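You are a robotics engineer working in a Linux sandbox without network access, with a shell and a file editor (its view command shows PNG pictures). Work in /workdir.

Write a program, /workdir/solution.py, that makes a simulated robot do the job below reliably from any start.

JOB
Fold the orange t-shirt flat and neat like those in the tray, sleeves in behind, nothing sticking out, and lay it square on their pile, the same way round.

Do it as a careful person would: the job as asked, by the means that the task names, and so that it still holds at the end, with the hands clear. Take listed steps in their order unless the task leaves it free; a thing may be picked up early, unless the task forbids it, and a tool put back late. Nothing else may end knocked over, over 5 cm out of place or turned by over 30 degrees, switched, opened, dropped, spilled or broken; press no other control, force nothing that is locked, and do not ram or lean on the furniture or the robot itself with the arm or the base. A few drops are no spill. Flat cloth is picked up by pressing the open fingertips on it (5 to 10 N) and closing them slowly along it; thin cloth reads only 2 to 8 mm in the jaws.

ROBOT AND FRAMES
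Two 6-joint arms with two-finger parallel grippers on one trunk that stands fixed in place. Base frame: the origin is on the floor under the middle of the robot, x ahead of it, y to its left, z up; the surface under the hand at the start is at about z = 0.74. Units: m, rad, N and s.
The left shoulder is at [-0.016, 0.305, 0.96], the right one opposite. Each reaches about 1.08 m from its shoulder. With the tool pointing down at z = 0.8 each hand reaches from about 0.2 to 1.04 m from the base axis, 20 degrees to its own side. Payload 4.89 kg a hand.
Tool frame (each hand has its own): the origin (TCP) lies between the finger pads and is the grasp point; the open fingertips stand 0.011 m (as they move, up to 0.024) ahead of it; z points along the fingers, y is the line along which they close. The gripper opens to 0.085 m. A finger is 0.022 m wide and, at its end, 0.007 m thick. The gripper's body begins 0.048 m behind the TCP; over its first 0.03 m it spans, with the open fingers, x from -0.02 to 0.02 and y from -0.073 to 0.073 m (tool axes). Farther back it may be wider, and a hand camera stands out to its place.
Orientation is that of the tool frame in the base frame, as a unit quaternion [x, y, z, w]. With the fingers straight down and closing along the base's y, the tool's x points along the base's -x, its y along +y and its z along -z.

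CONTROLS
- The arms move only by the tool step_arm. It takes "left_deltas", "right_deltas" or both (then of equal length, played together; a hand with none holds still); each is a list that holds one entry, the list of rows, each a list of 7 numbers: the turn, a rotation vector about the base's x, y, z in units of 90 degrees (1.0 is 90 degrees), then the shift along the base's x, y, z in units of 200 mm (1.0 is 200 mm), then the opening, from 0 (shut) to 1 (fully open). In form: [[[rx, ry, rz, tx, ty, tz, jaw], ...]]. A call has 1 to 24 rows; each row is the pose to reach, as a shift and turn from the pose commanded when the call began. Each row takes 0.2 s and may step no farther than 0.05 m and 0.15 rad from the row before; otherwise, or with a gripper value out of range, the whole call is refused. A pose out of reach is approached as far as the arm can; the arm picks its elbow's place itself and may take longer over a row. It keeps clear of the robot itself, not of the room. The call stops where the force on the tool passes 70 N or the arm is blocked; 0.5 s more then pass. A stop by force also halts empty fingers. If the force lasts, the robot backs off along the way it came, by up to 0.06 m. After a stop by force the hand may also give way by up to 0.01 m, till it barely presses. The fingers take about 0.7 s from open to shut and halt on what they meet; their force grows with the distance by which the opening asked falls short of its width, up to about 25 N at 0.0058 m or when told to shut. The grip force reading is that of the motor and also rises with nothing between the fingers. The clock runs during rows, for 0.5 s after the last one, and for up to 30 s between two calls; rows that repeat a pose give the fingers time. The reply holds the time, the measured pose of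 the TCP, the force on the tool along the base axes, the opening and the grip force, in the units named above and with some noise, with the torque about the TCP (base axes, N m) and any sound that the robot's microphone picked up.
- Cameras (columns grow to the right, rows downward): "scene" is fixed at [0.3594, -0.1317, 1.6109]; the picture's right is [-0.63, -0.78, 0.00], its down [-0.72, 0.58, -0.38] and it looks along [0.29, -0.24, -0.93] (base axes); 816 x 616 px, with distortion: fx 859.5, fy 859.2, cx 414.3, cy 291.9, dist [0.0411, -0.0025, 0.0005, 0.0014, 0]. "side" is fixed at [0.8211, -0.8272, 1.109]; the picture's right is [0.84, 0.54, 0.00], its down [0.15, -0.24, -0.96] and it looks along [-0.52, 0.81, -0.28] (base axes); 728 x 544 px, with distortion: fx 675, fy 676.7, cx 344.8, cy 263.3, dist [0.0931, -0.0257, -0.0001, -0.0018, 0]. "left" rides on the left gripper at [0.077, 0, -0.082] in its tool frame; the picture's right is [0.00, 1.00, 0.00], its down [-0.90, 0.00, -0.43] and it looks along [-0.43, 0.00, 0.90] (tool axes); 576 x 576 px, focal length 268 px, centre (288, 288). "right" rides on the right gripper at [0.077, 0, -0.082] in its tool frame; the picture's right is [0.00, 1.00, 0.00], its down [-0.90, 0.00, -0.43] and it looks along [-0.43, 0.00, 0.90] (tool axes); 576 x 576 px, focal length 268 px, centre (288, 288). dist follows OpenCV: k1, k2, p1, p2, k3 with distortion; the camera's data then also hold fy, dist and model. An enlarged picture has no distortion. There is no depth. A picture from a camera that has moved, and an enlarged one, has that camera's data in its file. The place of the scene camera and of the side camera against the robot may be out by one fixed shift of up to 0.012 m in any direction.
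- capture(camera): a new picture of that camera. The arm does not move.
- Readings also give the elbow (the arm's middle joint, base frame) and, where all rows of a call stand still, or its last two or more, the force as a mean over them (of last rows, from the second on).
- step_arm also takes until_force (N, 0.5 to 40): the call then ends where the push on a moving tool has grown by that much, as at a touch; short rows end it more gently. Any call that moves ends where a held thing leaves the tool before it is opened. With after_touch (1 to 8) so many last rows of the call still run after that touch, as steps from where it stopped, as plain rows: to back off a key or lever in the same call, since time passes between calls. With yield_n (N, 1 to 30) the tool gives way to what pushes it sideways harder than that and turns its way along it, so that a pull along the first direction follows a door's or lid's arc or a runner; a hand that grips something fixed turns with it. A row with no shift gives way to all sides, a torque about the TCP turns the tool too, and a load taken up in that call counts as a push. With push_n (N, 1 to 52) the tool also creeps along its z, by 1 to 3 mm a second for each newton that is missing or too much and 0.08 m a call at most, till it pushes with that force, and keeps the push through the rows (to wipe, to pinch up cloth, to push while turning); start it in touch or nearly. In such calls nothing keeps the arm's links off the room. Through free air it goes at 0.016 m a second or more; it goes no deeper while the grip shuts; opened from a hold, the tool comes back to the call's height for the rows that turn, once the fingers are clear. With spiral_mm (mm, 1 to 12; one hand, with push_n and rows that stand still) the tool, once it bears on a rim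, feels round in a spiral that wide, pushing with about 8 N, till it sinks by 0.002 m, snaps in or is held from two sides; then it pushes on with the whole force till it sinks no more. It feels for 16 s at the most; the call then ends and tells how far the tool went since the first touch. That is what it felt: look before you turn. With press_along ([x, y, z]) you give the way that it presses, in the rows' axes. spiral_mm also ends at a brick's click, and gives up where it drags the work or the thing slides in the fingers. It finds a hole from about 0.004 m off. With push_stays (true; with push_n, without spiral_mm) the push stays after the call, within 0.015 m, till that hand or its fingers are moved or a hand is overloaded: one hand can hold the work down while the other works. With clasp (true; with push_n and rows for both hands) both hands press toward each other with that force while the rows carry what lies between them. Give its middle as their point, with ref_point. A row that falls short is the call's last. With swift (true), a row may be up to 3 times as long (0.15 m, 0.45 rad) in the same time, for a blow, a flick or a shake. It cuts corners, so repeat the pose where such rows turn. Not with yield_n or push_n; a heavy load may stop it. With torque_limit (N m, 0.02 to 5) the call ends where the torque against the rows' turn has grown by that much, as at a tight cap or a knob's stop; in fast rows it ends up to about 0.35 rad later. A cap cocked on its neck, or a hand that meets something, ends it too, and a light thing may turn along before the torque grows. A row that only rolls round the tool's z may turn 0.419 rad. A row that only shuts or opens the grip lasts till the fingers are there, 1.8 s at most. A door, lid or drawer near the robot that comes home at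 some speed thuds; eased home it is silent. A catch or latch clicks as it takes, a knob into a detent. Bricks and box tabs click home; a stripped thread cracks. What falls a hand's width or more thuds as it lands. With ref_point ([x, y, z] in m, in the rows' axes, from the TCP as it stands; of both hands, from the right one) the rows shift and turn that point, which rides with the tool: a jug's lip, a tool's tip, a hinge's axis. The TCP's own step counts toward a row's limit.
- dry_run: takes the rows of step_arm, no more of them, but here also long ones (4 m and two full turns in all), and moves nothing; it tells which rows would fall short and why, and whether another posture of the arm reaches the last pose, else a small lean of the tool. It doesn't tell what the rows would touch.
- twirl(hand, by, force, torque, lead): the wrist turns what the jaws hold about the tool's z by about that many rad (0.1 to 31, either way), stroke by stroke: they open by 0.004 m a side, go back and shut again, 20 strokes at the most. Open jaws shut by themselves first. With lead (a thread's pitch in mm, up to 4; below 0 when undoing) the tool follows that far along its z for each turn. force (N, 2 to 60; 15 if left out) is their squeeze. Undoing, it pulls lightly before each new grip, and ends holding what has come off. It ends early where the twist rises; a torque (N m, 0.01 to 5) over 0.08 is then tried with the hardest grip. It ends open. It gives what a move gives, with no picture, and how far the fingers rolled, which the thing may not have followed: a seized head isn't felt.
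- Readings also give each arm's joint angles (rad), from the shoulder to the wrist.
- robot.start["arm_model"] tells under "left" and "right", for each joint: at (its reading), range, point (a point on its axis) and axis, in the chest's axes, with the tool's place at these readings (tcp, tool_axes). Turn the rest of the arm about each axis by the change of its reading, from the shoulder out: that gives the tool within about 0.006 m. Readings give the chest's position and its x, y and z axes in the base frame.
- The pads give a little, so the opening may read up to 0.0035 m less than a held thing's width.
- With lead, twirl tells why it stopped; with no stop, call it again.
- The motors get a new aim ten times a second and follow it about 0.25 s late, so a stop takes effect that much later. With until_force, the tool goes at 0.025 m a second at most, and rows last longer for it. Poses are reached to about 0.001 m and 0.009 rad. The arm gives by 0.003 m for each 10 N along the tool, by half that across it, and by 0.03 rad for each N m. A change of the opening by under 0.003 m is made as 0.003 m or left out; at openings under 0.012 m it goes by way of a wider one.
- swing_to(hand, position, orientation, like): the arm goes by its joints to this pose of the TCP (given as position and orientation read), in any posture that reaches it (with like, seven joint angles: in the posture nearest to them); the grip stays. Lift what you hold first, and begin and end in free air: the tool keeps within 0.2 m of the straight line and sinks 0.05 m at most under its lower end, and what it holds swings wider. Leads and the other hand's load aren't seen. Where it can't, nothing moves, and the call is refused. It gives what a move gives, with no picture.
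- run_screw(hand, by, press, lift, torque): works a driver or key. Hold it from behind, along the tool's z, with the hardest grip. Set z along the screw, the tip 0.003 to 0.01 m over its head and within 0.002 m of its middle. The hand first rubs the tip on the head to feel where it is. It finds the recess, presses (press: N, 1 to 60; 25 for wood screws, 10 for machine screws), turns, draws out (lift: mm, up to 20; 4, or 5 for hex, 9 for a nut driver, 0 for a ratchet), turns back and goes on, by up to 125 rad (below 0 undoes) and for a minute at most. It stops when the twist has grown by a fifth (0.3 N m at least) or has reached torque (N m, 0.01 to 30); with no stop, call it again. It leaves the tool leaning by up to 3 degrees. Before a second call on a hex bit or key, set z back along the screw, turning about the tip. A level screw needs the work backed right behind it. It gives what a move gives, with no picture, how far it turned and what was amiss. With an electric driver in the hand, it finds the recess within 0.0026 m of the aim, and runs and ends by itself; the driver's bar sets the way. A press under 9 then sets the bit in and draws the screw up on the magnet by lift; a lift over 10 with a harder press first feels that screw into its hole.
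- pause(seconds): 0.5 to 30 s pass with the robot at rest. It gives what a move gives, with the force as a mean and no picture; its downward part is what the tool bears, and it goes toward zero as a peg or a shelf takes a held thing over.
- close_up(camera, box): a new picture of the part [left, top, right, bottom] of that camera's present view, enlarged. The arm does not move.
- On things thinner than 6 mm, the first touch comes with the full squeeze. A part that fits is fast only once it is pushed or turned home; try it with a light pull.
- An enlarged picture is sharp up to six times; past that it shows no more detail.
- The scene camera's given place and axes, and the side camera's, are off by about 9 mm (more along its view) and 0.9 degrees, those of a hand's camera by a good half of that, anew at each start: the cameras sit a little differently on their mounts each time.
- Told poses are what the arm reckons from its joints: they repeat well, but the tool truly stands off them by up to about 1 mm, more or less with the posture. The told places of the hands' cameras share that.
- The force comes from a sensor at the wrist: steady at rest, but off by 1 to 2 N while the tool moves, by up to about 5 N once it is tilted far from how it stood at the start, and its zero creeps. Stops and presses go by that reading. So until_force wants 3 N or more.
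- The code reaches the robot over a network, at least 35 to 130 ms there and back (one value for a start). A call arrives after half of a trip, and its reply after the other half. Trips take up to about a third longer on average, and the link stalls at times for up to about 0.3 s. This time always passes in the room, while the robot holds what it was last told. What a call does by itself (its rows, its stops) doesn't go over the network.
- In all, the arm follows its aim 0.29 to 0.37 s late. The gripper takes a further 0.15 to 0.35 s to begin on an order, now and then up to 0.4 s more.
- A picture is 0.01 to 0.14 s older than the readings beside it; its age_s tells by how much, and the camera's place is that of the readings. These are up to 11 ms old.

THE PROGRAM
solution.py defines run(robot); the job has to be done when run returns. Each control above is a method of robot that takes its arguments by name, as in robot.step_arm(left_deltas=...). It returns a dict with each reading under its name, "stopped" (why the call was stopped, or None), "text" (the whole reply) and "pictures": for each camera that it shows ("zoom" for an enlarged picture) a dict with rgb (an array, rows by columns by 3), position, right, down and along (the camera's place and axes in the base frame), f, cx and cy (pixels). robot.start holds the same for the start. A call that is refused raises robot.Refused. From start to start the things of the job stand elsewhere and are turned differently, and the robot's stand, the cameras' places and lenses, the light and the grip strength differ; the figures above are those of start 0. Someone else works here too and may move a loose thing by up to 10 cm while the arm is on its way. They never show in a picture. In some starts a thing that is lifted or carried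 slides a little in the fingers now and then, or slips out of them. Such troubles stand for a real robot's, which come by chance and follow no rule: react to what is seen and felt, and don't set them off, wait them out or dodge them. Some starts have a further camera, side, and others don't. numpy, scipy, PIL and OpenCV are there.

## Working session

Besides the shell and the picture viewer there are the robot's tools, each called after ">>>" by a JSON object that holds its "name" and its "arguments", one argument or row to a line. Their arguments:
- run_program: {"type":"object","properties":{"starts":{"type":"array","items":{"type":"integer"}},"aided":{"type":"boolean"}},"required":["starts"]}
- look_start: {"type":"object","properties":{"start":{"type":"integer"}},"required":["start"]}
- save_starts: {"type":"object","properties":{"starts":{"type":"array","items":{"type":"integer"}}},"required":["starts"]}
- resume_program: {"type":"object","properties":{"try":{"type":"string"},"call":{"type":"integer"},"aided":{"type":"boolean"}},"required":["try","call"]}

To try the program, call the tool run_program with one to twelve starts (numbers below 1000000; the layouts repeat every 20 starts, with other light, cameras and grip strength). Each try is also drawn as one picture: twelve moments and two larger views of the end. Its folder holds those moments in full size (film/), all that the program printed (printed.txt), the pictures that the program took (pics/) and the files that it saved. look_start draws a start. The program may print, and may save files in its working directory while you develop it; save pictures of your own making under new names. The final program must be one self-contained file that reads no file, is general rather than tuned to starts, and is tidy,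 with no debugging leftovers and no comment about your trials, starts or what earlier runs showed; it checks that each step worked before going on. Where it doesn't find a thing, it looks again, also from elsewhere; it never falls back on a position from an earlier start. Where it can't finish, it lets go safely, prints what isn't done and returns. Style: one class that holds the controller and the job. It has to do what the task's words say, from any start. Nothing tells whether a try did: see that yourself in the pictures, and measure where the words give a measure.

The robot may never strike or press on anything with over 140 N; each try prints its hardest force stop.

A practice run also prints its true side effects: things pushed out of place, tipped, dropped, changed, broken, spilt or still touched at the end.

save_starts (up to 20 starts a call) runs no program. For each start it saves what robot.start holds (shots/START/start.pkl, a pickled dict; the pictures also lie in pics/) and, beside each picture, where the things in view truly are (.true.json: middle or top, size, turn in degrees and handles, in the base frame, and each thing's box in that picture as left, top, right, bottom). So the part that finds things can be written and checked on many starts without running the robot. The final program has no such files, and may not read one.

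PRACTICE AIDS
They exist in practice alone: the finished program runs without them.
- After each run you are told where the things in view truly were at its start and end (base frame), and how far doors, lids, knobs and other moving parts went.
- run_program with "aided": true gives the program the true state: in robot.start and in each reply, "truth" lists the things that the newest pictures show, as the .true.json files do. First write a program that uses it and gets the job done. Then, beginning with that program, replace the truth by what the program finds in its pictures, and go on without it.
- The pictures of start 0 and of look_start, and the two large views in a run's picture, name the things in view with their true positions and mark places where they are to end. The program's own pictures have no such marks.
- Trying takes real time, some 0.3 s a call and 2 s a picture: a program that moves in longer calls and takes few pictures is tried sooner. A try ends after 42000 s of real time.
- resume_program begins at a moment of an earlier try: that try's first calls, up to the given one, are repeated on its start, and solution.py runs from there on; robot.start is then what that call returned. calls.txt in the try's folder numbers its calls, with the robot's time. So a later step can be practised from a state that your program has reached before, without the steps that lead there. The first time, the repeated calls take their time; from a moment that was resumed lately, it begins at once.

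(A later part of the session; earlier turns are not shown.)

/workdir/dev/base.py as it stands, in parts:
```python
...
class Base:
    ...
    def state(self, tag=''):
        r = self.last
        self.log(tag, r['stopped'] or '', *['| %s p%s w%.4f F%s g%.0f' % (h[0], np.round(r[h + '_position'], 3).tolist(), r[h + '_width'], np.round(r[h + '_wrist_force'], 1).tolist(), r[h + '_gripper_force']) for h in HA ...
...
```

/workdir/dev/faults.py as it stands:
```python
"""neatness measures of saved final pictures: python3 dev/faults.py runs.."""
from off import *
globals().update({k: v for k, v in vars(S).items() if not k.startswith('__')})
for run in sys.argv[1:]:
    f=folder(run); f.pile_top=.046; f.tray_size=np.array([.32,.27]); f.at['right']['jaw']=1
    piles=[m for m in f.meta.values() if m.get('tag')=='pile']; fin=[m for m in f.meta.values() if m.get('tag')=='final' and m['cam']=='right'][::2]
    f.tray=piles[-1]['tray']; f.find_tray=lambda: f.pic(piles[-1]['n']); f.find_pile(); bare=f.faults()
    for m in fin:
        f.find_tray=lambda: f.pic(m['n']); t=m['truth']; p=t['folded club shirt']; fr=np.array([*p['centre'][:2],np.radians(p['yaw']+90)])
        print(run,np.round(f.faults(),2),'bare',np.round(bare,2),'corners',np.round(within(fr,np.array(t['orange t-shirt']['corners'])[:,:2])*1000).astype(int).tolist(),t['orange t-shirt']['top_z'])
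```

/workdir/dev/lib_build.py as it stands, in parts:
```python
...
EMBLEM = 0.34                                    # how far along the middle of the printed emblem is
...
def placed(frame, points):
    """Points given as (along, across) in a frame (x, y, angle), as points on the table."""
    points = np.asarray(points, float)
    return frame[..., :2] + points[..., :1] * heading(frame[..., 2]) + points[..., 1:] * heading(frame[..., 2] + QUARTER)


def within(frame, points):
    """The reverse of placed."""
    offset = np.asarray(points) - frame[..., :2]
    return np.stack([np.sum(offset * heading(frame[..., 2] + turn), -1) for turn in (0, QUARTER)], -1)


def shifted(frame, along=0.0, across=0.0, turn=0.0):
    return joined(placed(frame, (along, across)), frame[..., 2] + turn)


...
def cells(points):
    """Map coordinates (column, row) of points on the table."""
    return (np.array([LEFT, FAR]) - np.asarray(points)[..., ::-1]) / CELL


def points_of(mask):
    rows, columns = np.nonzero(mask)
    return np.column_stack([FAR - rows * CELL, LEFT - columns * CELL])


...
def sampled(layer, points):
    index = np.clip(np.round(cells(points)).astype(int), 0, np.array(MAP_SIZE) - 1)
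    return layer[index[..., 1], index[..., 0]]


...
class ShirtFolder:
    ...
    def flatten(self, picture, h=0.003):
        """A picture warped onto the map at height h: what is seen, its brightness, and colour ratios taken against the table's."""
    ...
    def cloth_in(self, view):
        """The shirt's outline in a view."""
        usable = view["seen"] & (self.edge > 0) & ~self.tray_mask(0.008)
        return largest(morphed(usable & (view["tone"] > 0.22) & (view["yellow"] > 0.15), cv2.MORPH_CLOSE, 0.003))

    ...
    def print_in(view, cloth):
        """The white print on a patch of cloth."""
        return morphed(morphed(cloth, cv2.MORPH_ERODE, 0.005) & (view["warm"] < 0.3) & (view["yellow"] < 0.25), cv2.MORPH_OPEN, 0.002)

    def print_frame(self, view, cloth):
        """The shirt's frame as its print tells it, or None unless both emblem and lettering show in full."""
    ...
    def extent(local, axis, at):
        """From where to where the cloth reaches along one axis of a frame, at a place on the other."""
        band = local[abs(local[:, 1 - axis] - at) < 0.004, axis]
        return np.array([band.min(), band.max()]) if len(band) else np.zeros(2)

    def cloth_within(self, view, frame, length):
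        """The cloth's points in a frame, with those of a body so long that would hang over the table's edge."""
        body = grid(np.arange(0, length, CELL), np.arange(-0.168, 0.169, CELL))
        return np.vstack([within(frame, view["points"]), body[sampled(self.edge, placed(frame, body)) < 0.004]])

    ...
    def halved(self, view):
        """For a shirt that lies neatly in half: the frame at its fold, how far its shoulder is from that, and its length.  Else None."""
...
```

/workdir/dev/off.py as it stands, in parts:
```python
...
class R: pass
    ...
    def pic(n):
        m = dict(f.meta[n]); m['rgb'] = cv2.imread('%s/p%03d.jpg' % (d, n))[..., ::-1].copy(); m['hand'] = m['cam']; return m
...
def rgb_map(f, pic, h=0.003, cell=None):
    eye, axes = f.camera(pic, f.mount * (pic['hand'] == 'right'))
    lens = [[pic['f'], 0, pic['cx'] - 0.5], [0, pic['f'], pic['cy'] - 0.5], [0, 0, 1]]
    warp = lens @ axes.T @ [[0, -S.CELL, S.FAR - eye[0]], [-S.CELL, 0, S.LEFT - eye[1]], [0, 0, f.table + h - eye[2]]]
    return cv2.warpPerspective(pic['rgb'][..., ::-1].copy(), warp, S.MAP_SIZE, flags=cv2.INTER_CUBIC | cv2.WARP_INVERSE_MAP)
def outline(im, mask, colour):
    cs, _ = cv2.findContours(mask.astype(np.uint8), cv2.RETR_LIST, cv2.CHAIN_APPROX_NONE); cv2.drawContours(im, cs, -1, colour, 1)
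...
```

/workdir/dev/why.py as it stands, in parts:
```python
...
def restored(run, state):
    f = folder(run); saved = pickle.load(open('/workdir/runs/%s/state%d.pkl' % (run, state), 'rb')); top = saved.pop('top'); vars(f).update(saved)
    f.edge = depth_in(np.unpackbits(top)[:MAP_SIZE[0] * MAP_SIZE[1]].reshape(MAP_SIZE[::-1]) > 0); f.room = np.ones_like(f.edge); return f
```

>>> {"name": "run_program", "arguments": {
  "starts": [400,401,403,405,406,407,409,410,413,414,416,418],
  "aided": true
}}

```text
start 400: the program ran to its end; ended at 1269 s after 620 calls; force stops 0; side effects: none; picture: runs/036_start400/film.png
truly, at the start (base frame, m): orange t-shirt middle [0.561, -0.43, 0.775], its own corners (two of the hem, then the upper outer ends) [[0.642, -0.435, 0.742], [0.566, -0.453, 0.741], [0.544, -0.332, 0.741], [0.622, -0.503, 0.743]], the middle of its top edge [0.47, -0.377, 0.741], 17% lying open; folded club shirt middle [0.522, -0.856, 0.776], turned -77.0 degrees; folded club shirt middle [0.524, -0.858, 0.755], turned -80.0 degrees; shirt tray middle [0.522, -0.863, 0.747], turned -78.0 degrees
truly, at the end (base frame, m): orange t-shirt middle [0.506, -0.308, 0.745], its own corners (two of the hem, then the upper outer ends) [[0.429, -0.004, 0.743], [0.601, -0.258, 0.75], [0.397, -0.577, 0.755], [0.719, -0.208, 0.749]], the middle of its top edge [0.607, -0.466, 0.743], 63% lying open; folded club shirt middle [0.522, -0.856, 0.776], turned -77.0 degrees; folded club shirt middle [0.524, -0.858, 0.755], turned -80.0 degrees
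OUT OF TIME
tips ends hem+hem waist+waist tips ends shoulder+shoulder waist+waist cuff+cuff cuff+cuff tips ends cuff+cuff cuff+hem cuff+hem cuff+cuff hem+hem waist+waist cuff+cuff shoulder+shoulder waist+waist cuff+cuff tips ends

start 401: the program ran to its end; ended at 488 s after 265 calls; force stops 0; side effects: none; picture: runs/036_start401/film.png
truly, at the start (base frame, m): orange t-shirt middle [0.461, -0.33, 0.775], its own corners (two of the hem, then the upper outer ends) [[0.542, -0.335, 0.742], [0.466, -0.353, 0.741], [0.444, -0.232, 0.741], [0.522, -0.403, 0.743]], the middle of its top edge [0.37, -0.277, 0.741], 17% lying open; folded club shirt middle [0.432, -0.684, 0.776], turned -75.0 degrees; folded club shirt middle [0.434, -0.686, 0.755], turned -77.0 degrees; shirt tray middle [0.432, -0.691, 0.747], turned -76.0 degrees; wash tub middle [0.741, -0.009, 0.782], turned -106.0 degrees
truly, at the end (base frame, m): orange t-shirt middle [0.428, -0.677, 0.799], its own corners (two of the hem, then the upper outer ends) [[0.526, -0.615, 0.788], [0.52, -0.66, 0.788], [0.43, -0.627, 0.787], [0.461, -0.68, 0.796]], the middle of its top edge [0.554, -0.646, 0.787], 28% lying open; folded club shirt middle [0.434, -0.675, 0.776], turned -74.0 degrees; folded club shirt middle [0.437, -0.677, 0.755], turned -77.0 degrees; shirt tray middle [0.435, -0.682, 0.747], turned -75.0 degrees
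tips ends cuff+hem shoulder+shoulder waist+waist side stacked

start 403: the program ran to its end; ended at 528 s after 289 calls; force stops 0; side effects: none; picture: runs/036_start403/film.png
truly, at the start (base frame, m): orange t-shirt middle [0.529, -0.46, 0.775], its own corners (two of the hem, then the upper outer ends) [[0.448, -0.455, 0.742], [0.524, -0.437, 0.741], [0.546, -0.558, 0.741], [0.468, -0.387, 0.743]], the middle of its top edge [0.62, -0.513, 0.741], 17% lying open; folded club shirt middle [0.518, -0.921, 0.776], turned -89.0 degrees; wash tub middle [0.824, -0.146, 0.782], turned -87.0 degrees
truly, at the end (base frame, m): orange t-shirt middle [0.524, -0.92, 0.798], its own corners (two of the hem, then the upper outer ends) [[0.647, -0.884, 0.788], [0.631, -0.945, 0.788], [0.516, -0.886, 0.791], [0.553, -0.954, 0.796]], the middle of its top edge [0.643, -0.918, 0.792], 28% lying open
tips ends cuff+hem cuff+cuff hem+hem waist+waist side stacked

start 405: the program ran to its end; ended at 785 s after 416 calls; force stops 0; side effects: none; picture: runs/036_start405/film.png
truly, at the start (base frame, m): orange t-shirt middle [0.479, -0.41, 0.775], its own corners (two of the hem, then the upper outer ends) [[0.398, -0.405, 0.742], [0.474, -0.387, 0.741], [0.496, -0.508, 0.741], [0.418, -0.337, 0.743]], the middle of its top edge [0.57, -0.463, 0.741], 17% lying open; wash tub middle [0.767, -0.113, 0.782], turned -110.0 degrees; folded club shirt middle [0.455, -0.855, 0.776], turned -86.0 degrees; folded club shirt middle [0.456, -0.861, 0.755], turned -88.0 degrees; shirt tray middle [0.454, -0.862, 0.747], turned -87.0 degrees
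truly, at the end (base frame, m): orange t-shirt middle [0.446, -0.853, 0.798], its own corners (two of the hem, then the upper outer ends) [[0.538, -0.808, 0.796], [0.531, -0.869, 0.788], [0.454, -0.81, 0.787], [0.491, -0.867, 0.804]], the middle of its top edge [0.573, -0.851, 0.787], 28% lying open; folded club shirt middle [0.455, -0.85, 0.776], turned -86.0 degrees
tips tips ends cuff+hem hem+hem cuff+cuff tips ends cuff+hem cuff+cuff waist+waist side side stacked

start 406: the program ran to its end; ended at 599 s after 313 calls; force stops 0; side effects: none; picture: runs/036_start406/film.png
truly, at the start (base frame, m): orange t-shirt middle [0.461, -0.43, 0.775], its own corners (two of the hem, then the upper outer ends) [[0.542, -0.435, 0.742], [0.466, -0.453, 0.741], [0.444, -0.332, 0.741], [0.522, -0.503, 0.743]], the middle of its top edge [0.37, -0.377, 0.741], 17% lying open; wash tub middle [0.767, -0.067, 0.782], turned -91.0 degrees
truly, at the end (base frame, m): orange t-shirt middle [0.417, -0.833, 0.798], its own corners (two of the hem, then the upper outer ends) [[0.527, -0.769, 0.791], [0.524, -0.839, 0.788], [0.419, -0.801, 0.788], [0.426, -0.845, 0.797]], the middle of its top edge [0.536, -0.793, 0.793], 29% lying open; folded club shirt middle [0.426, -0.827, 0.776], turned -75.0 degrees; folded club shirt middle [0.429, -0.829, 0.755], turned -77.0 degrees; shirt tray middle [0.427, -0.834, 0.747], turned -76.0 degrees
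tips ends cuff+hem cuff+hem hem+shoulder hem+hem waist+waist side stacked

start 407: the program ran to its end; ended at 1268 s after 680 calls; force stops 0; side effects: none; picture: runs/036_start407/film.png
truly, at the start (base frame, m): orange t-shirt middle [0.661, -0.33, 0.775], its own corners (two of the hem, then the upper outer ends) [[0.742, -0.335, 0.742], [0.666, -0.353, 0.741], [0.644, -0.232, 0.741], [0.722, -0.403, 0.743]], the middle of its top edge [0.57, -0.277, 0.741], 17% lying open; folded club shirt middle [0.654, -0.756, 0.776], turned -101.0 degrees; folded club shirt middle [0.65, -0.769, 0.755], turned -104.0 degrees; shirt tray middle [0.651, -0.763, 0.747], turned -102.0 degrees
truly, at the end (base frame, m): orange t-shirt middle [0.657, -0.109, 0.747], its own corners (two of the hem, then the upper outer ends) [[0.924, -0.18, 0.751], [0.842, 0.101, 0.75], [0.46, 0.055, 0.759], [0.645, -0.384, 0.754]], the middle of its top edge [0.614, -0.106, 0.746], 69% lying open; folded club shirt middle [0.655, -0.747, 0.776], turned -101.0 degrees
OUT OF TIME
tips ends cuff+hem hem+hem cuff+cuff cuff+hem shoulder+shoulder waist+waist cuff+cuff waist+waist shoulder+shoulder side side side tips ends cuff+hem waist+waist side stacked off tips ends cuff+hem cuff+cuff

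start 409: the program ran to its end; ended at 505 s after 289 calls; force stops 0; side effects: none; picture: runs/036_start409/film.png
truly, at the start (base frame, m): orange t-shirt middle [0.579, -0.36, 0.775], its own corners (two of the hem, then the upper outer ends) [[0.498, -0.355, 0.742], [0.574, -0.337, 0.741], [0.596, -0.458, 0.741], [0.518, -0.287, 0.743]], the middle of its top edge [0.67, -0.413, 0.741], 17% lying open; folded club shirt middle [0.529, -0.78, 0.776], turned -83.0 degrees; folded club shirt middle [0.531, -0.783, 0.755], turned -86.0 degrees; shirt tray middle [0.529, -0.787, 0.747], turned -85.0 degrees; wash tub middle [0.846, -0.039, 0.782], turned -98.0 degrees
truly, at the end (base frame, m): orange t-shirt middle [0.522, -0.775, 0.799], its own corners (two of the hem, then the upper outer ends) [[0.645, -0.732, 0.788], [0.631, -0.777, 0.788], [0.514, -0.74, 0.793], [0.538, -0.809, 0.798]], the middle of its top edge [0.64, -0.763, 0.797], 28% lying open; folded club shirt middle [0.528, -0.772, 0.776], turned -83.0 degrees; folded club shirt middle [0.531, -0.776, 0.755], turned -86.0 degrees; shirt tray middle [0.528, -0.779, 0.747], turned -85.0 degrees
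tips ends cuff+cuff cuff+hem hem+hem waist+waist side stacked

start 410: the program ran to its end; ended at 1218 s after 640 calls; force stops 0; side effects: none; picture: runs/036_start410/film.png
truly, at the start (base frame, m): orange t-shirt middle [0.661, -0.43, 0.775], its own corners (two of the hem, then the upper outer ends) [[0.742, -0.435, 0.742], [0.666, -0.453, 0.741], [0.644, -0.332, 0.741], [0.722, -0.503, 0.743]], the middle of its top edge [0.57, -0.377, 0.741], 17% lying open
truly, at the end (base frame, m): orange t-shirt middle [0.689, -0.211, 0.751], its own corners (two of the hem, then the upper outer ends) [[0.635, 0.01, 0.743], [0.509, -0.294, 0.743], [0.792, -0.475, 0.741], [0.658, -0.001, 0.748]], the middle of its top edge [0.613, -0.271, 0.742], 44% lying open
OUT OF TIME
tips ends cuff+hem hem+hem waist+waist tips ends cuff+hem waist+waist shoulder+shoulder shoulder+shoulder side side side tips tips ends cuff+hem cuff+cuff cuff+hem hem+hem waist+waist tips ends

start 413: the program ran to its end; ended at 646 s after 365 calls; force stops 0; side effects: none; picture: runs/036_start413/film.png
truly, at the start (base frame, m): orange t-shirt middle [0.579, -0.36, 0.775], its own corners (two of the hem, then the upper outer ends) [[0.498, -0.356, 0.742], [0.574, -0.337, 0.741], [0.595, -0.458, 0.741], [0.518, -0.287, 0.743]], the middle of its top edge [0.67, -0.413, 0.741], 17% lying open; wash tub middle [0.852, -0.021, 0.782], turned -92.0 degrees
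truly, at the end (base frame, m): orange t-shirt middle [0.555, -0.815, 0.8], its own corners (two of the hem, then the upper outer ends) [[0.678, -0.811, 0.788], [0.643, -0.855, 0.788], [0.587, -0.764, 0.787], [0.569, -0.826, 0.806]], the middle of its top edge [0.675, -0.861, 0.799], 28% lying open; folded club shirt middle [0.563, -0.817, 0.776], turned -105.0 degrees; folded club shirt middle [0.559, -0.827, 0.755], turned -108.0 degrees
tips ends cuff+hem cuff+cuff hem+hem shoulder+shoulder hem+hem waist+waist side side stacked

start 414: the program ran to its end; ended at 512 s after 271 calls; force stops 0; side effects: none; picture: runs/036_start414/film.png
truly, at the start (base frame, m): orange t-shirt middle [0.561, -0.28, 0.775], its own corners (two of the hem, then the upper outer ends) [[0.642, -0.285, 0.742], [0.566, -0.303, 0.741], [0.544, -0.182, 0.741], [0.622, -0.353, 0.743]], the middle of its top edge [0.47, -0.227, 0.741], 17% lying open; folded club shirt middle [0.521, -0.673, 0.776], turned -82.0 degrees; folded club shirt middle [0.524, -0.676, 0.755], turned -85.0 degrees; shirt tray middle [0.521, -0.68, 0.747], turned -84.0 degrees
truly, at the end (base frame, m): orange t-shirt middle [0.516, -0.675, 0.799], its own corners (two of the hem, then the upper outer ends) [[0.616, -0.638, 0.788], [0.616, -0.698, 0.788], [0.518, -0.628, 0.787], [0.551, -0.708, 0.795]], the middle of its top edge [0.638, -0.654, 0.79], 28% lying open; folded club shirt middle [0.522, -0.669, 0.776], turned -82.0 degrees; folded club shirt middle [0.524, -0.671, 0.755], turned -85.0 degrees; shirt tray middle [0.522, -0.675, 0.747], turned -83.0 degrees
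tips tips ends cuff+cuff waist+waist side stacked

start 416: the program ran to its end; ended at 554 s after 302 calls; force stops 0; side effects: none; picture: runs/036_start416/film.png
truly, at the start (base frame, m): orange t-shirt middle [0.629, -0.41, 0.775], its own corners (two of the hem, then the upper outer ends) [[0.548, -0.405, 0.742], [0.624, -0.387, 0.741], [0.646, -0.508, 0.741], [0.568, -0.337, 0.743]], the middle of its top edge [0.72, -0.463, 0.741], 17% lying open; folded club shirt middle [0.576, -0.857, 0.776], turned -86.0 degrees; folded club shirt middle [0.578, -0.863, 0.755], turned -89.0 degrees; shirt tray middle [0.576, -0.864, 0.747], turned -87.0 degrees
truly, at the end (base frame, m): orange t-shirt middle [0.576, -0.855, 0.8], its own corners (two of the hem, then the upper outer ends) [[0.673, -0.811, 0.788], [0.684, -0.864, 0.788], [0.568, -0.816, 0.788], [0.602, -0.859, 0.797]], the middle of its top edge [0.708, -0.851, 0.8], 27% lying open; folded club shirt middle [0.576, -0.851, 0.776], turned -86.0 degrees
tips ends cuff+hem tips ends hem+shoulder waist+waist side stacked

start 418: the program ran to its end; ended at 842 s after 470 calls; force stops 0; side effects: none; picture: runs/036_start418/film.png
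truly, at the start (base frame, m): orange t-shirt middle [0.579, -0.41, 0.775], its own corners (two of the hem, then the upper outer ends) [[0.498, -0.405, 0.742], [0.574, -0.387, 0.741], [0.596, -0.508, 0.741], [0.518, -0.337, 0.743]], the middle of its top edge [0.67, -0.463, 0.741], 17% lying open; folded club shirt middle [0.537, -0.777, 0.776], turned -96.0 degrees; folded club shirt middle [0.533, -0.791, 0.755], turned -99.0 degrees; shirt tray middle [0.535, -0.784, 0.747], turned -97.0 degrees
truly, at the end (base frame, m): orange t-shirt middle [0.539, -0.769, 0.799], its own corners (two of the hem, then the upper outer ends) [[0.653, -0.741, 0.788], [0.641, -0.784, 0.788], [0.54, -0.734, 0.787], [0.57, -0.805, 0.796]], the middle of its top edge [0.664, -0.789, 0.794], 28% lying open; folded club shirt middle [0.542, -0.766, 0.776], turned -96.0 degrees; folded club shirt middle [0.539, -0.78, 0.755], turned -99.0 degrees; shirt tray middle [0.541, -0.773, 0.747], turned -98.0 degrees
tips ends cuff+cuff hem+hem waist+waist side side side tips ends cuff+hem hem+shoulder waist+waist side stacked
```

```bash
cd /workdir
for k in 400 401 403 405 406 407 409 410 413 414 416 418; do echo "== $k"; grep -E "TROUBLE|NEAT|CAL" runs/036_start$k/log.txt | sed "s/{'name.*top_z': \([0-9.]*\).*/top \1/" | cut -c1-150; done
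```

```text
== 400
[  50.4    52] CAL [ 0.02  0.53 -0.35] [-1.9 -5.4 -1.5] table 0.7400 top 0.0458
[1137.7  6366] TROUBLE an arm fell short of its aim
== 401
[  54.0    54] CAL [ 0.29  0.38 -0.11] [  2.3   1.7 -14.3] table 0.7390 top 0.0465
[ 437.5  3063] NEAT [0.29 0.28 0.16 0.58 0.6 ] top 0.83
[ 448.4  3110] NEAT [0.27 0.28 0.15 0.58 0.54] top 0.823
== 403
[  55.8    54] CAL [-0.53 -0.5  -0.4 ] [ 1.4  9.1 -8.9] table 0.7400 top 0.0463
[ 477.4  3219] NEAT [0.07 0.87 0.01 0.59 0.22] top 0.823
[ 488.0  3239] NEAT [0.08 0.84 0.   0.58 0.24] top 0.82
== 405
[  56.7    55] CAL [-0.1   0.35 -0.41] [ -0.3   4.6 -12.1] table 0.7398 top 0.0464
[ 126.3   263] TROUBLE a move was stopped: stopped in row 4 (right hand): the held thing left the tool; the commanded pose is now the measured one
[ 651.0  4418] TROUBLE the halved shirt has been disturbed
[ 735.4  4793] NEAT [0.02 0.37 0.04 0.43 0.74] top 0.824
[ 746.4  4818] NEAT [0.03 0.36 0.04 0.42 0.67] top 0.819
== 406
[  53.0    52] CAL [ 0.05  0.06 -0.41] [ 1.   0.4 -1.1] table 0.7398 top 0.0462
[ 546.7  3509] NEAT [0.27 0.21 0.13 0.48 0.92] top 0.836
[ 559.5  3536] NEAT [0.27 0.21 0.14 0.49 0.93] top 0.822
== 407
[  48.3    52] CAL [-0.33 -0.27 -0.16] [ 0.7  2.8 -1.2] table 0.7404 top 0.0439
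[ 646.9  4093] TROUBLE the arms have no room for the next move
[ 677.3  4144] TROUBLE the arms have no room for the next move
[ 710.3  4203] TROUBLE the arms have no room for the next move
[1025.6  5578] NEAT [inf] top 0.828
== 409
[  50.5    49] CAL [ 0.33  0.08 -0.5 ] [ -1.   -3.6 -13.4] table 0.7401 top 0.0462
[ 459.4  3118] NEAT [0.26 0.2  0.17 0.5  0.25] top 0.833
[ 469.7  3142] NEAT [0.21 0.2  0.16 0.51 0.25] top 0.825
== 410
[  51.2    50] CAL [-0.17 -0.56 -0.14] [ -1.5  -2.8 -12.4] table 0.7397 top 0.0430
[ 630.7  4300] TROUBLE the arms have no room for the next move
[ 648.0  4319] TROUBLE the arms have no room for the next move
[ 669.1  4340] TROUBLE the arms have no room for the next move
[ 755.0  4687] TROUBLE a move was stopped: stopped in row 6 (left hand): the held thing left the tool; the commanded pose is now the measured one
== 413
[  50.8    52] CAL [-0.35 -0.34 -0.64] [ 4.1 -1.5  7.7] table 0.7390 top 0.0463
[ 515.3  3431] TROUBLE the left hand holds too little cloth
[ 598.0  3772] NEAT [0.09 0.17 0.18 0.52 0.55] top 0.83
[ 610.6  3796] NEAT [0.03 0.16 0.21 0.55 0.47] top 0.823
== 414
[  54.9    54] CAL [-0.38  0.17  0.15] [ 4.2 -0.7  1.3] table 0.7400 top 0.0455
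[ 149.4   505] TROUBLE a move was stopped: stopped in row 4 (left hand): the held thing left the tool; the commanded pose is now the measured one
[ 463.0  3034] NEAT [0.06 0.54 0.23 0.43 0.52] top 0.845
[ 473.9  3082] NEAT [0.1  0.55 0.23 0.41 0.51] top 0.827
== 416
[  51.4    52] CAL [-0.25  0.09 -0.11] [ 1.6  5.4 -3.4] table 0.7401 top 0.0462
[ 509.5  3504] NEAT [0.35 0.41 0.12 0.71 0.45] top 0.845
[ 519.9  3535] NEAT [0.25 0.41 0.06 0.71 0.4 ] top 0.836
== 418
[  52.7    52] CAL [-0.39  0.39 -0.44] [ -2.    3.1 -10.3] table 0.7397 top 0.0458
[ 376.1  2329] TROUBLE the left hand holds too little cloth
[ 398.8  2401] TROUBLE the arms have no room for the next move
[ 421.1  2428] TROUBLE the arms have no room for the next move
[ 795.7  4591] NEAT [0.22 0.39 0.16 0.61 0.52] top 0.838
[ 806.5  4618] NEAT [0.06 0.38 0.11 0.57 0.57] top 0.828
```

```bash
cd /workdir; sed -i "s/    n=ns\[-2\] if len(ns)>1 else ns\[-1\];/    n=ns[0] if os.environ.get('FIRST') else ns[-2];/" dev/finals.py; FIRST=1 python3 dev/finals.py view/a.png 036_start{401,403,405,406,407,409,413,414,416,418}; python3 dev/faults.py 036_start{401,403,405,406,407,409,413,414,416,418} | sed 's/\[.*corners//'
```

```text
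036_start401  [[114, -97], [108, 103], [-126, 91], [-120, -74]] 0.83
036_start401  [[114, -97], [107, 102], [-126, 90], [-121, -74]] 0.823
036_start403  [[127, -97], [133, 92], [-99, 96], [-110, -102]] 0.823
036_start403  [[127, -98], [133, 92], [-99, 96], [-109, -104]] 0.82
036_start405  [[106, -107], [106, 101], [-120, 92], [-129, -95]] 0.824Traceback (most recent call last):
  File "/workdir/dev/faults.py", line 9, in <module>
    f.find_tray=lambda: f.pic(m['n']); t=m['truth']; p=t['folded club shirt']; fr=np.array([*p['centre'][:2],np.radians(p['yaw']+90)])
                                                       ~^^^^^^^^^^^^^^^^^^^^^
KeyError: 'folded club shirt'
```

View /workdir/view/a.png

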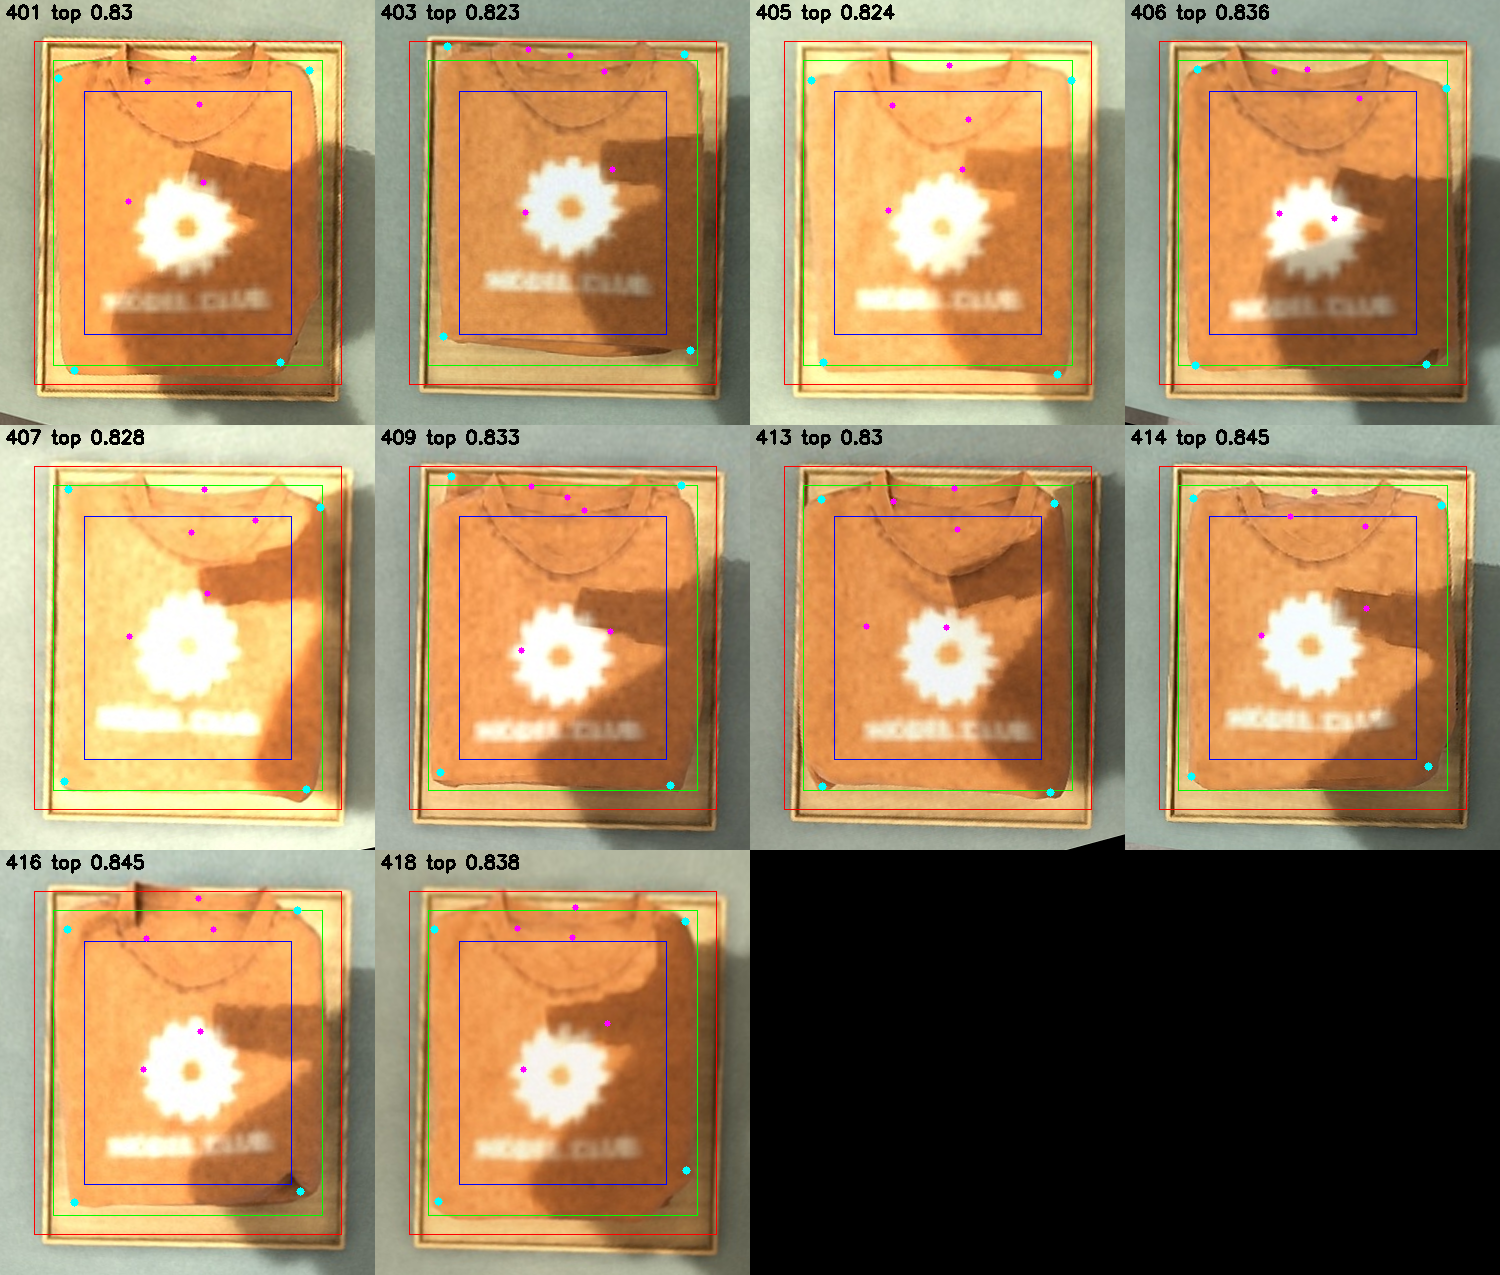

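```bash
cd /workdir; cat dev/seq.py; python3 dev/seq.py view/a.png 8 036_start400; ls -la view/a.png
```

```text
"""seq.py out cols run[:skip[:count]]..: the judged states warped to the map (robot at the bottom), with the next pinch (yellow) and the true corners"""
import sys, re; from off import *
out, cols = sys.argv[1], int(sys.argv[2]); rows=[]; size = int(os.environ.get('SIZE', 240))
for a in sys.argv[3:]:
    p = a.split(':'); run = p[0]; skip = int(p[1]) if len(p) > 1 else 0; count = int(p[2]) if len(p) > 2 else cols; f=folder(run); ims=[]
    log = open(f.dir + '/log.txt').read()
    for n,m in f.meta.items():
        if m.get('tag')=='judge':
            im=rgb_map(f,f.pic(n)); t=m['truth'].get('orange t-shirt'); c=S.cells(m['centre']).astype(int)
            part = log.split('PIC %d judge' % n)[1].split('ADVANCE')[0]; chose = [x for x in re.findall(r'CHOSE (.*?) cost|(OPEN)|(STACK)', part)]
            pinch = re.search(r'push_n.*', part)
            for xy in re.findall(r'([lr]) \[([-\d.]+), ([-\d.]+)', pinch.group(0)) if pinch else []:
                cv2.drawMarker(im, tuple(S.cells([float(v) for v in xy[1:]]).astype(int).tolist()), (0, 255, 255) if xy[0] == 'r' else (255, 0, 255), 0, 12, 2)
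            if t:
                for q,col in zip(t['own_corners']+[t['neck']],[(0,255,0)]*2+[(255,0,0)]*2+[(255,255,255)]): cv2.circle(im,tuple(S.cells(q[:2]).astype(int).tolist()),5,col,2)
            im=np.pad(im,((200,200),(200,200),(0,0)))[c[1]+35:c[1]+365,c[0]+35:c[0]+365]; im=cv2.resize(im,(size,size),interpolation=cv2.INTER_AREA)
            name = ''.join(chose[0]).replace(' and ', '+').replace('shoulder', 'sh') if chose else ''
            cv2.putText(im,'%s #%d s%.0f > %s%s'%(run.split('start')[1],n,m['judge'][1], name, ' !' * ('TROUBLE' in part)),(3,14),0,0.42,(0,255,255),1); ims.append(im)
    ims=ims[skip:skip+count]; ims += [np.zeros((size,size,3),np.uint8)] * (-len(ims) % cols)
    rows += [np.hstack(ims[i:i + cols]) for i in range(0, len(ims), cols)]
cv2.imwrite(out,np.vstack(rows))
-rw-r--r-- 1 agent agent 730300 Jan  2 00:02 view/a.png
```

```bash
cd /workdir; SIZE=235 python3 dev/seq.py view/a.png 8 036_start400:0:24 036_start407:0:24 036_start410:0:24; ls -la view/a.png
```

```text
-rw-r--r-- 1 agent agent 5098681 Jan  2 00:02 view/a.png
```

View /workdir/view/a.png

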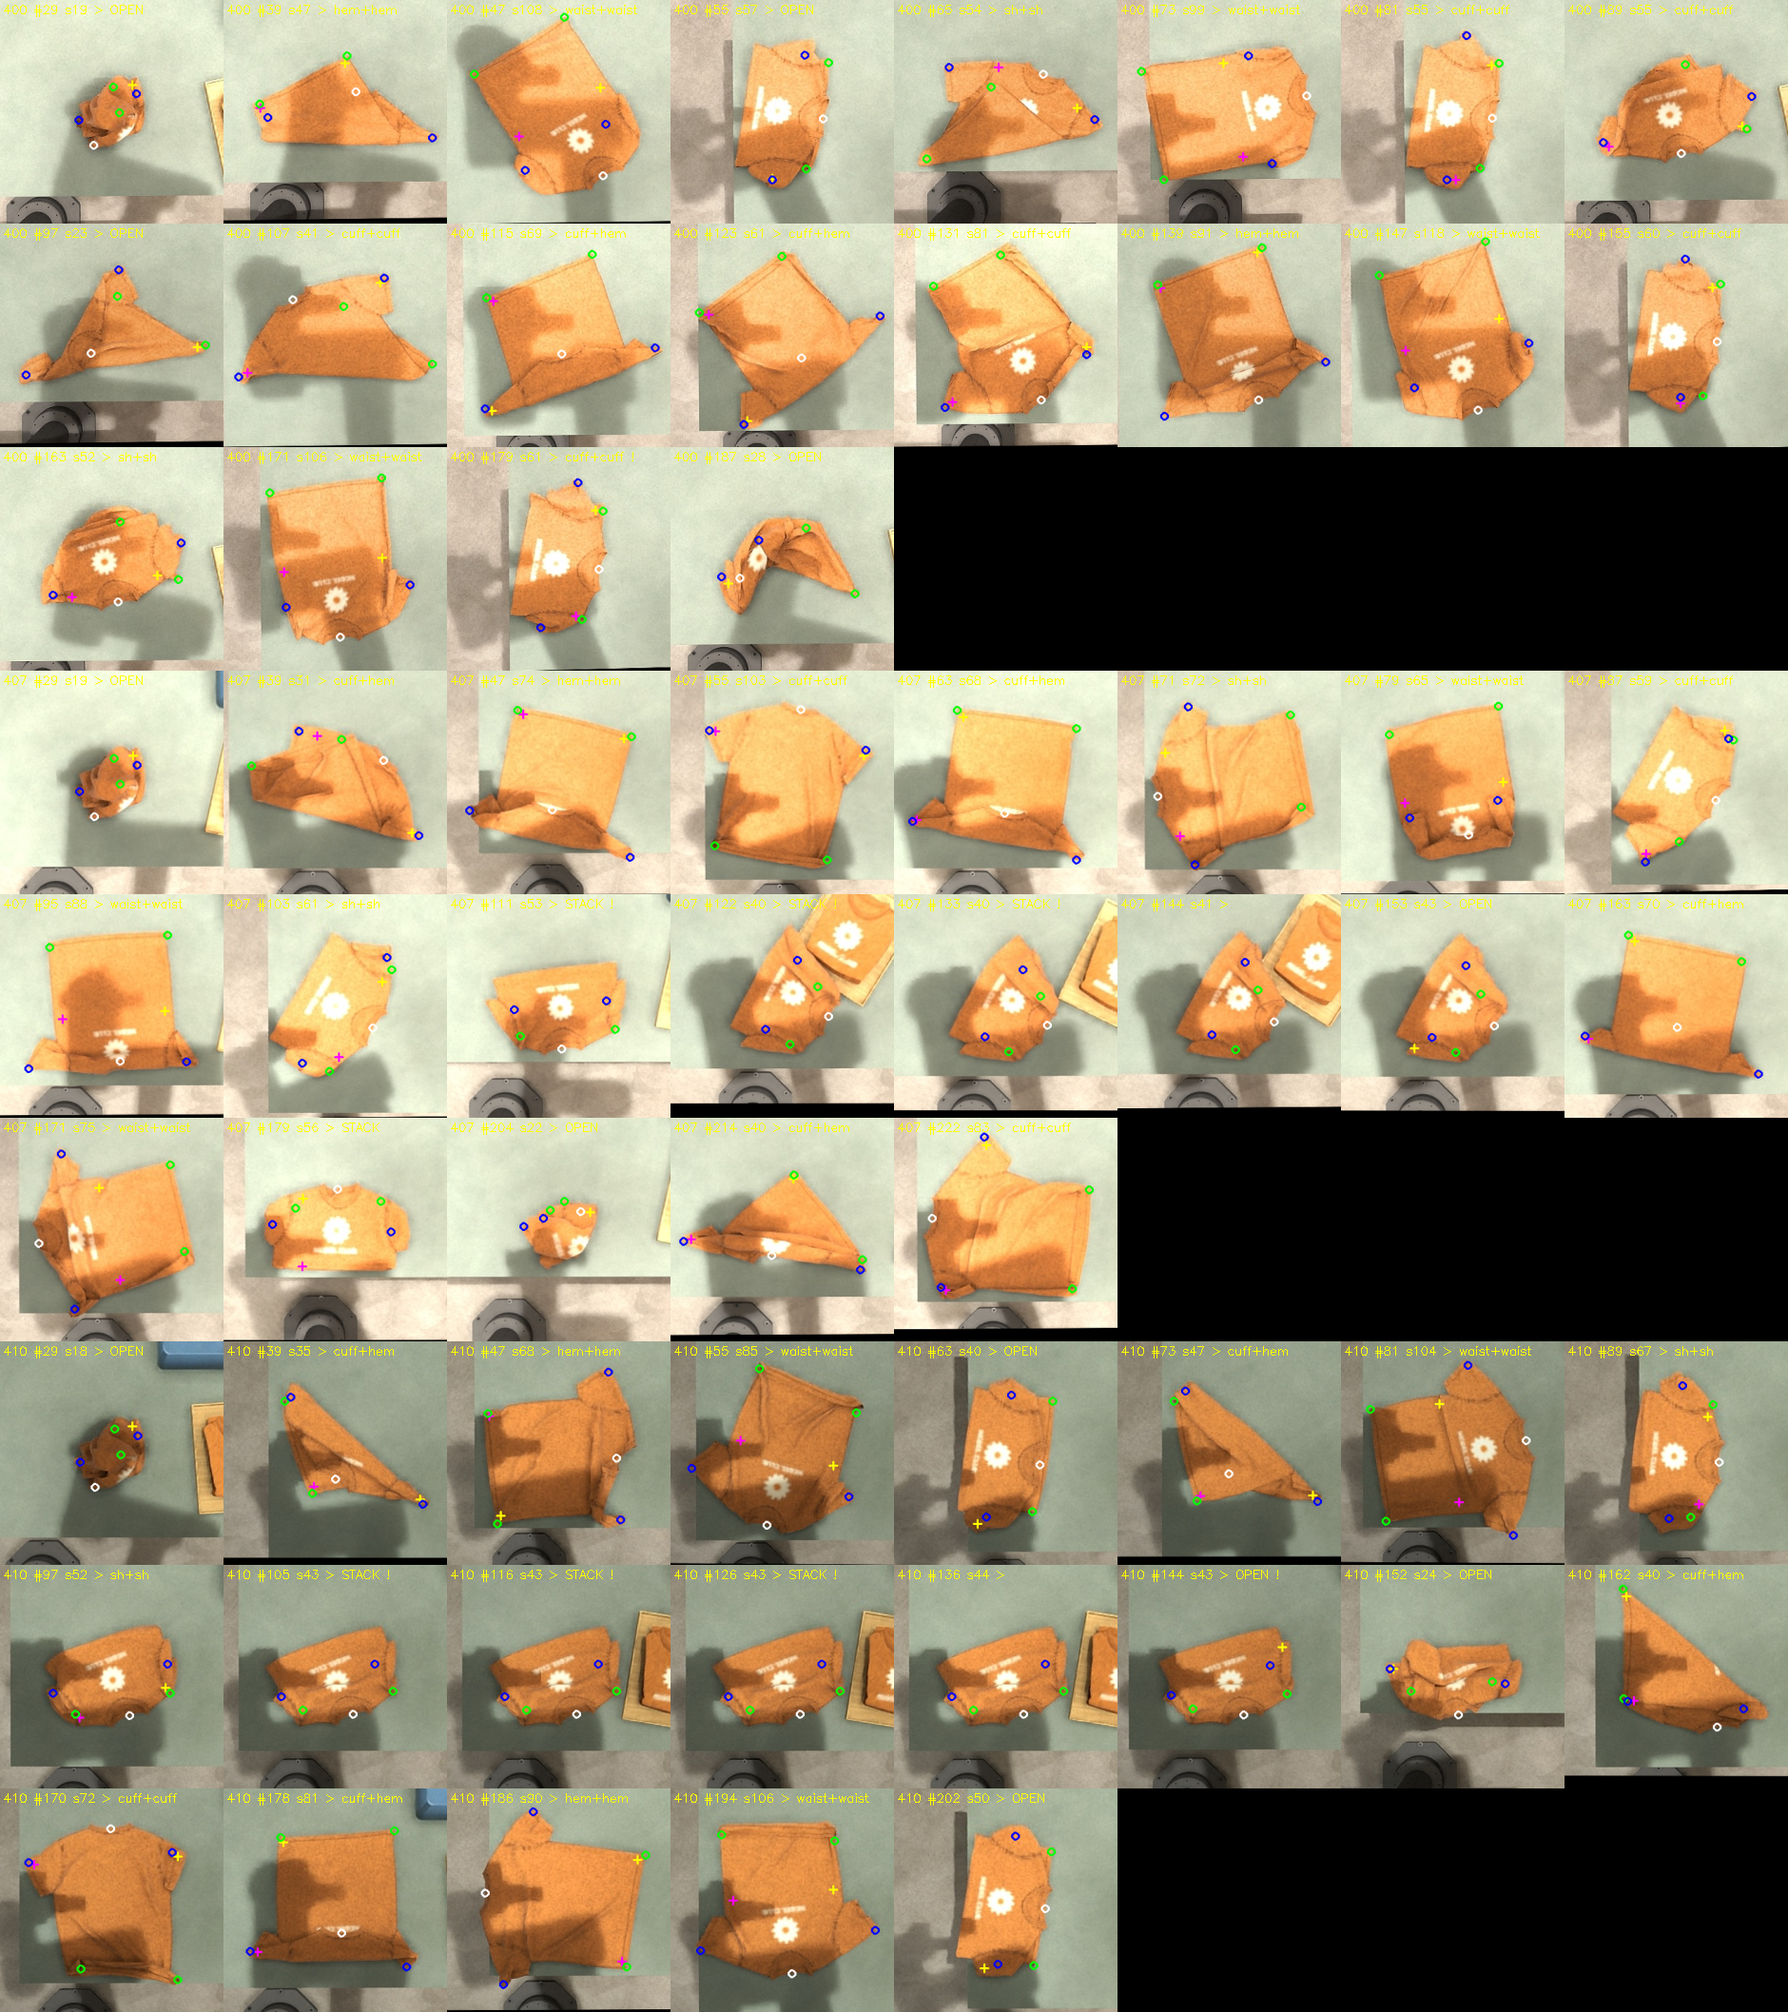

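```bash
cd /workdir; cat > dev/halves.py <<'E'
"""measures after each waist lay: python3 dev/halves.py runs.."""
from why import *
import re,glob
def views(run):
    st=sorted(int(re.search(r'state(\d+)',g).group(1)) for g in glob.glob('/workdir/runs/%s/state*.pkl'%run)); f=restored(run,st[1]); prev=None
    f.at['right']['jaw']=1
    for n,m in f.meta.items():
        if m.get('tag')=='judge':
            f.tray=m['tray']; v=f.flatten(f.pic(n)); v['cloth']=f.cloth_in(v); v['points']=points_of(v['cloth']); v['h']=.003; v['frame'],v['score']=m['judge']
            yield f,n,m,v
if __name__=='__main__':
  for run in sys.argv[1:]:
    last=None
    for f,n,m,view in views(run):
        log=open(f.dir+'/log.txt').read().split('PIC %d judge'%n)[0].split('ADVANCE')[-2]
        if 'CHOSE waist' not in log: continue
        frame=f.print_frame(view,view['cloth'])
        if frame is None: print(run,n,'no print'); continue
        local, across = within(frame, view["points"]), np.arange(-0.12, 0.13, 0.02)
        fold = np.array([f.extent(local, 0, v)[0] for v in across]); slope, middle = np.polyfit(across, fold, 1)
        half = shifted(shifted(frame, EMBLEM + 0.04, 0, -slope), middle - EMBLEM - 0.04); local = f.cloth_within(view, half, 0.235)
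        length = max(f.extent(local, 0, v)[1] for v in across[1:-1]); t=m['truth']['orange t-shirt']; hem=within(half,np.array(t['own_corners'][:2]+[t['neck']])[:,:2])
        print(run[9:],n,'OK ' if f.halved(view) else 'rej','slope %.2f std %.4f mid %.3f len %.3f'%(slope,np.std(fold-slope*across),middle,length),'sides',np.round(f.extent(local,1,.03),3),'edge',np.round(sampled(f.edge,placed(half,[(0,.17),(0,-.17)])),2),'hem',np.round(hem*1000).astype(int).tolist(),re.search(r'CHOSE waist.*cost (.*)',log).group(1))
E
python3 dev/halves.py 036_start{400,401,403,405,406,407,409,410,413,414,416,418} 2>&1 | cut -c1-220
```

```text
036_start400 55 no print
036_start400 81 no print
036_start400 155 no print
036_start400 179 no print
401 63 OK  slope -0.02 std 0.0007 mid 0.232 len 0.255 sides [-0.182  0.176] edge [0.26 0.35] hem [[220, 174], [219, -162], [243, -13]] 0.29 from 132 end [ 0.68 -0.26] line 90 drag 180
403 71 OK  slope -0.06 std 0.0043 mid 0.235 len 0.241 sides [-0.187  0.187] edge [ 0.07 -0.03] hem [[235, 171], [219, -169], [231, -6]] 1.48 from 96 end [ 0.74 -0.02] line 160 drag 70
405 104 OK  slope -0.04 std 0.0015 mid 0.230 len 0.252 sides [-0.179  0.183] edge [0.18 0.3 ] hem [[202, 170], [214, -150], [238, -9]] 1.00 from 70 end [ 0.7  -0.26] line 100 drag 190
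406 79 OK  slope 0.01 std 0.0005 mid 0.237 len 0.251 sides [-0.173  0.186] edge [0.07 0.34] hem [[228, 168], [226, -167], [236, 3]] 0.65 from 81 end [ 0.68 -0.16] line 80 drag 170
036_start407 87 no print
036_start407 103 no print
407 179 OK  slope 0.00 std 0.0006 mid 0.223 len 0.256 sides [-0.175  0.187] edge [0.04 0.03] hem [[180, 122], [205, -131], [239, -1]] 0.32 from 193 end [ 0.46 -0.1 ] line 90 drag 180
409 71 OK  slope 0.04 std 0.0005 mid 0.241 len 0.246 sides [-0.187  0.185] edge [0.03 0.02] hem [[234, 175], [242, -156], [230, -3]] 0.54 from 113 end [0.52 0.08] line 0 drag 90
410 63 rej slope -0.15 std 0.0024 mid 0.251 len 0.249 sides [-0.222  0.204] edge [ 0.01 -0.  ] hem [[249, 170], [200, -158], [216, -19]] 1.71 from 75 end [0.72 0.06] line 170 drag 80
410 89 rej slope -0.10 std 0.0006 mid 0.234 len 0.253 sides [-0.18   0.198] edge [0. 0.] hem [[222, 157], [158, -176], [240, -13]] 2.00 from 191 end [0.72 0.06] line 170 drag 80
410 202 rej slope -0.11 std 0.0029 mid 0.241 len 0.247 sides [-0.195  0.198] edge [ 0.01 -0.01] hem [[242, 159], [208, -180], [233, -10]] 2.82 from 96 end [0.74 0.06] line 170 drag 80
413 87 OK  slope 0.02 std 0.0010 mid 0.235 len 0.253 sides [-0.187  0.179] edge [0.05 0.04] hem [[228, 172], [218, -154], [241, -6]] 0.35 from 110 end [0.54 0.06] line 180 drag 90
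414 63 OK  slope -0.03 std 0.0009 mid 0.231 len 0.249 sides [-0.181  0.189] edge [0.02 0.23] hem [[215, 180], [225, -170], [234, -2]] 0.31 from 118 end [0.68 0.08] line 40 drag 130
416 73 OK  slope -0.03 std 0.0012 mid 0.237 len 0.250 sides [-0.177  0.183] edge [ 0.1  -0.02] hem [[195, 175], [238, -156], [242, -7]] 1.23 from 3 end [0.76 0.02] line 160 drag 70
418 63 OK  slope 0.01 std 0.0007 mid 0.241 len 0.244 sides [-0.19   0.178] edge [0.14 0.02] hem [[190, 180], [207, -157], [230, -5]] 0.39 from 113 end [ 0.74 -0.02] line 160 drag 70
418 137 OK  slope 0.00 std 0.0008 mid 0.230 len 0.252 sides [-0.185  0.168] edge [0.02 0.02] hem [[217, 147], [234, -159], [244, -13]] 0.29 from -33 end [0.56 0.04] line 0 drag 90
```

```bash
cd /workdir/dev; python3 -c "
from halves import *
ims=[]
for run,ns in (('036_start400',(55,155)),('036_start407',(87,)),('036_start410',(55,63,81,89,194,202))):
    for f,n,m,v in views(run):
        if n in ns:
            im=rgb_map(f,f.pic(n)); outline(im,v['cloth'],(0,255,0)); outline(im,f.print_in(v,v['cloth']),(255,0,0)); outline(im,f.edge>0,(0,0,255)); c=cells(m['centre']).astype(int)
            im=np.pad(im,((200,200),(200,200),(0,0)))[c[1]+50:c[1]+350,c[0]+50:c[0]+350]; im=cv2.resize(im,(500,500),interpolation=cv2.INTER_CUBIC); cv2.putText(im,'%s %d'%(run[9:],n),(5,20),0,.7,(0,0,0),2); ims.append(im)
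cv2.imwrite('../view/a.png',np.vstack([np.hstack(ims[i:i+3]) for i in range(0,9,3)]))
"
```

```text
(no output)
```

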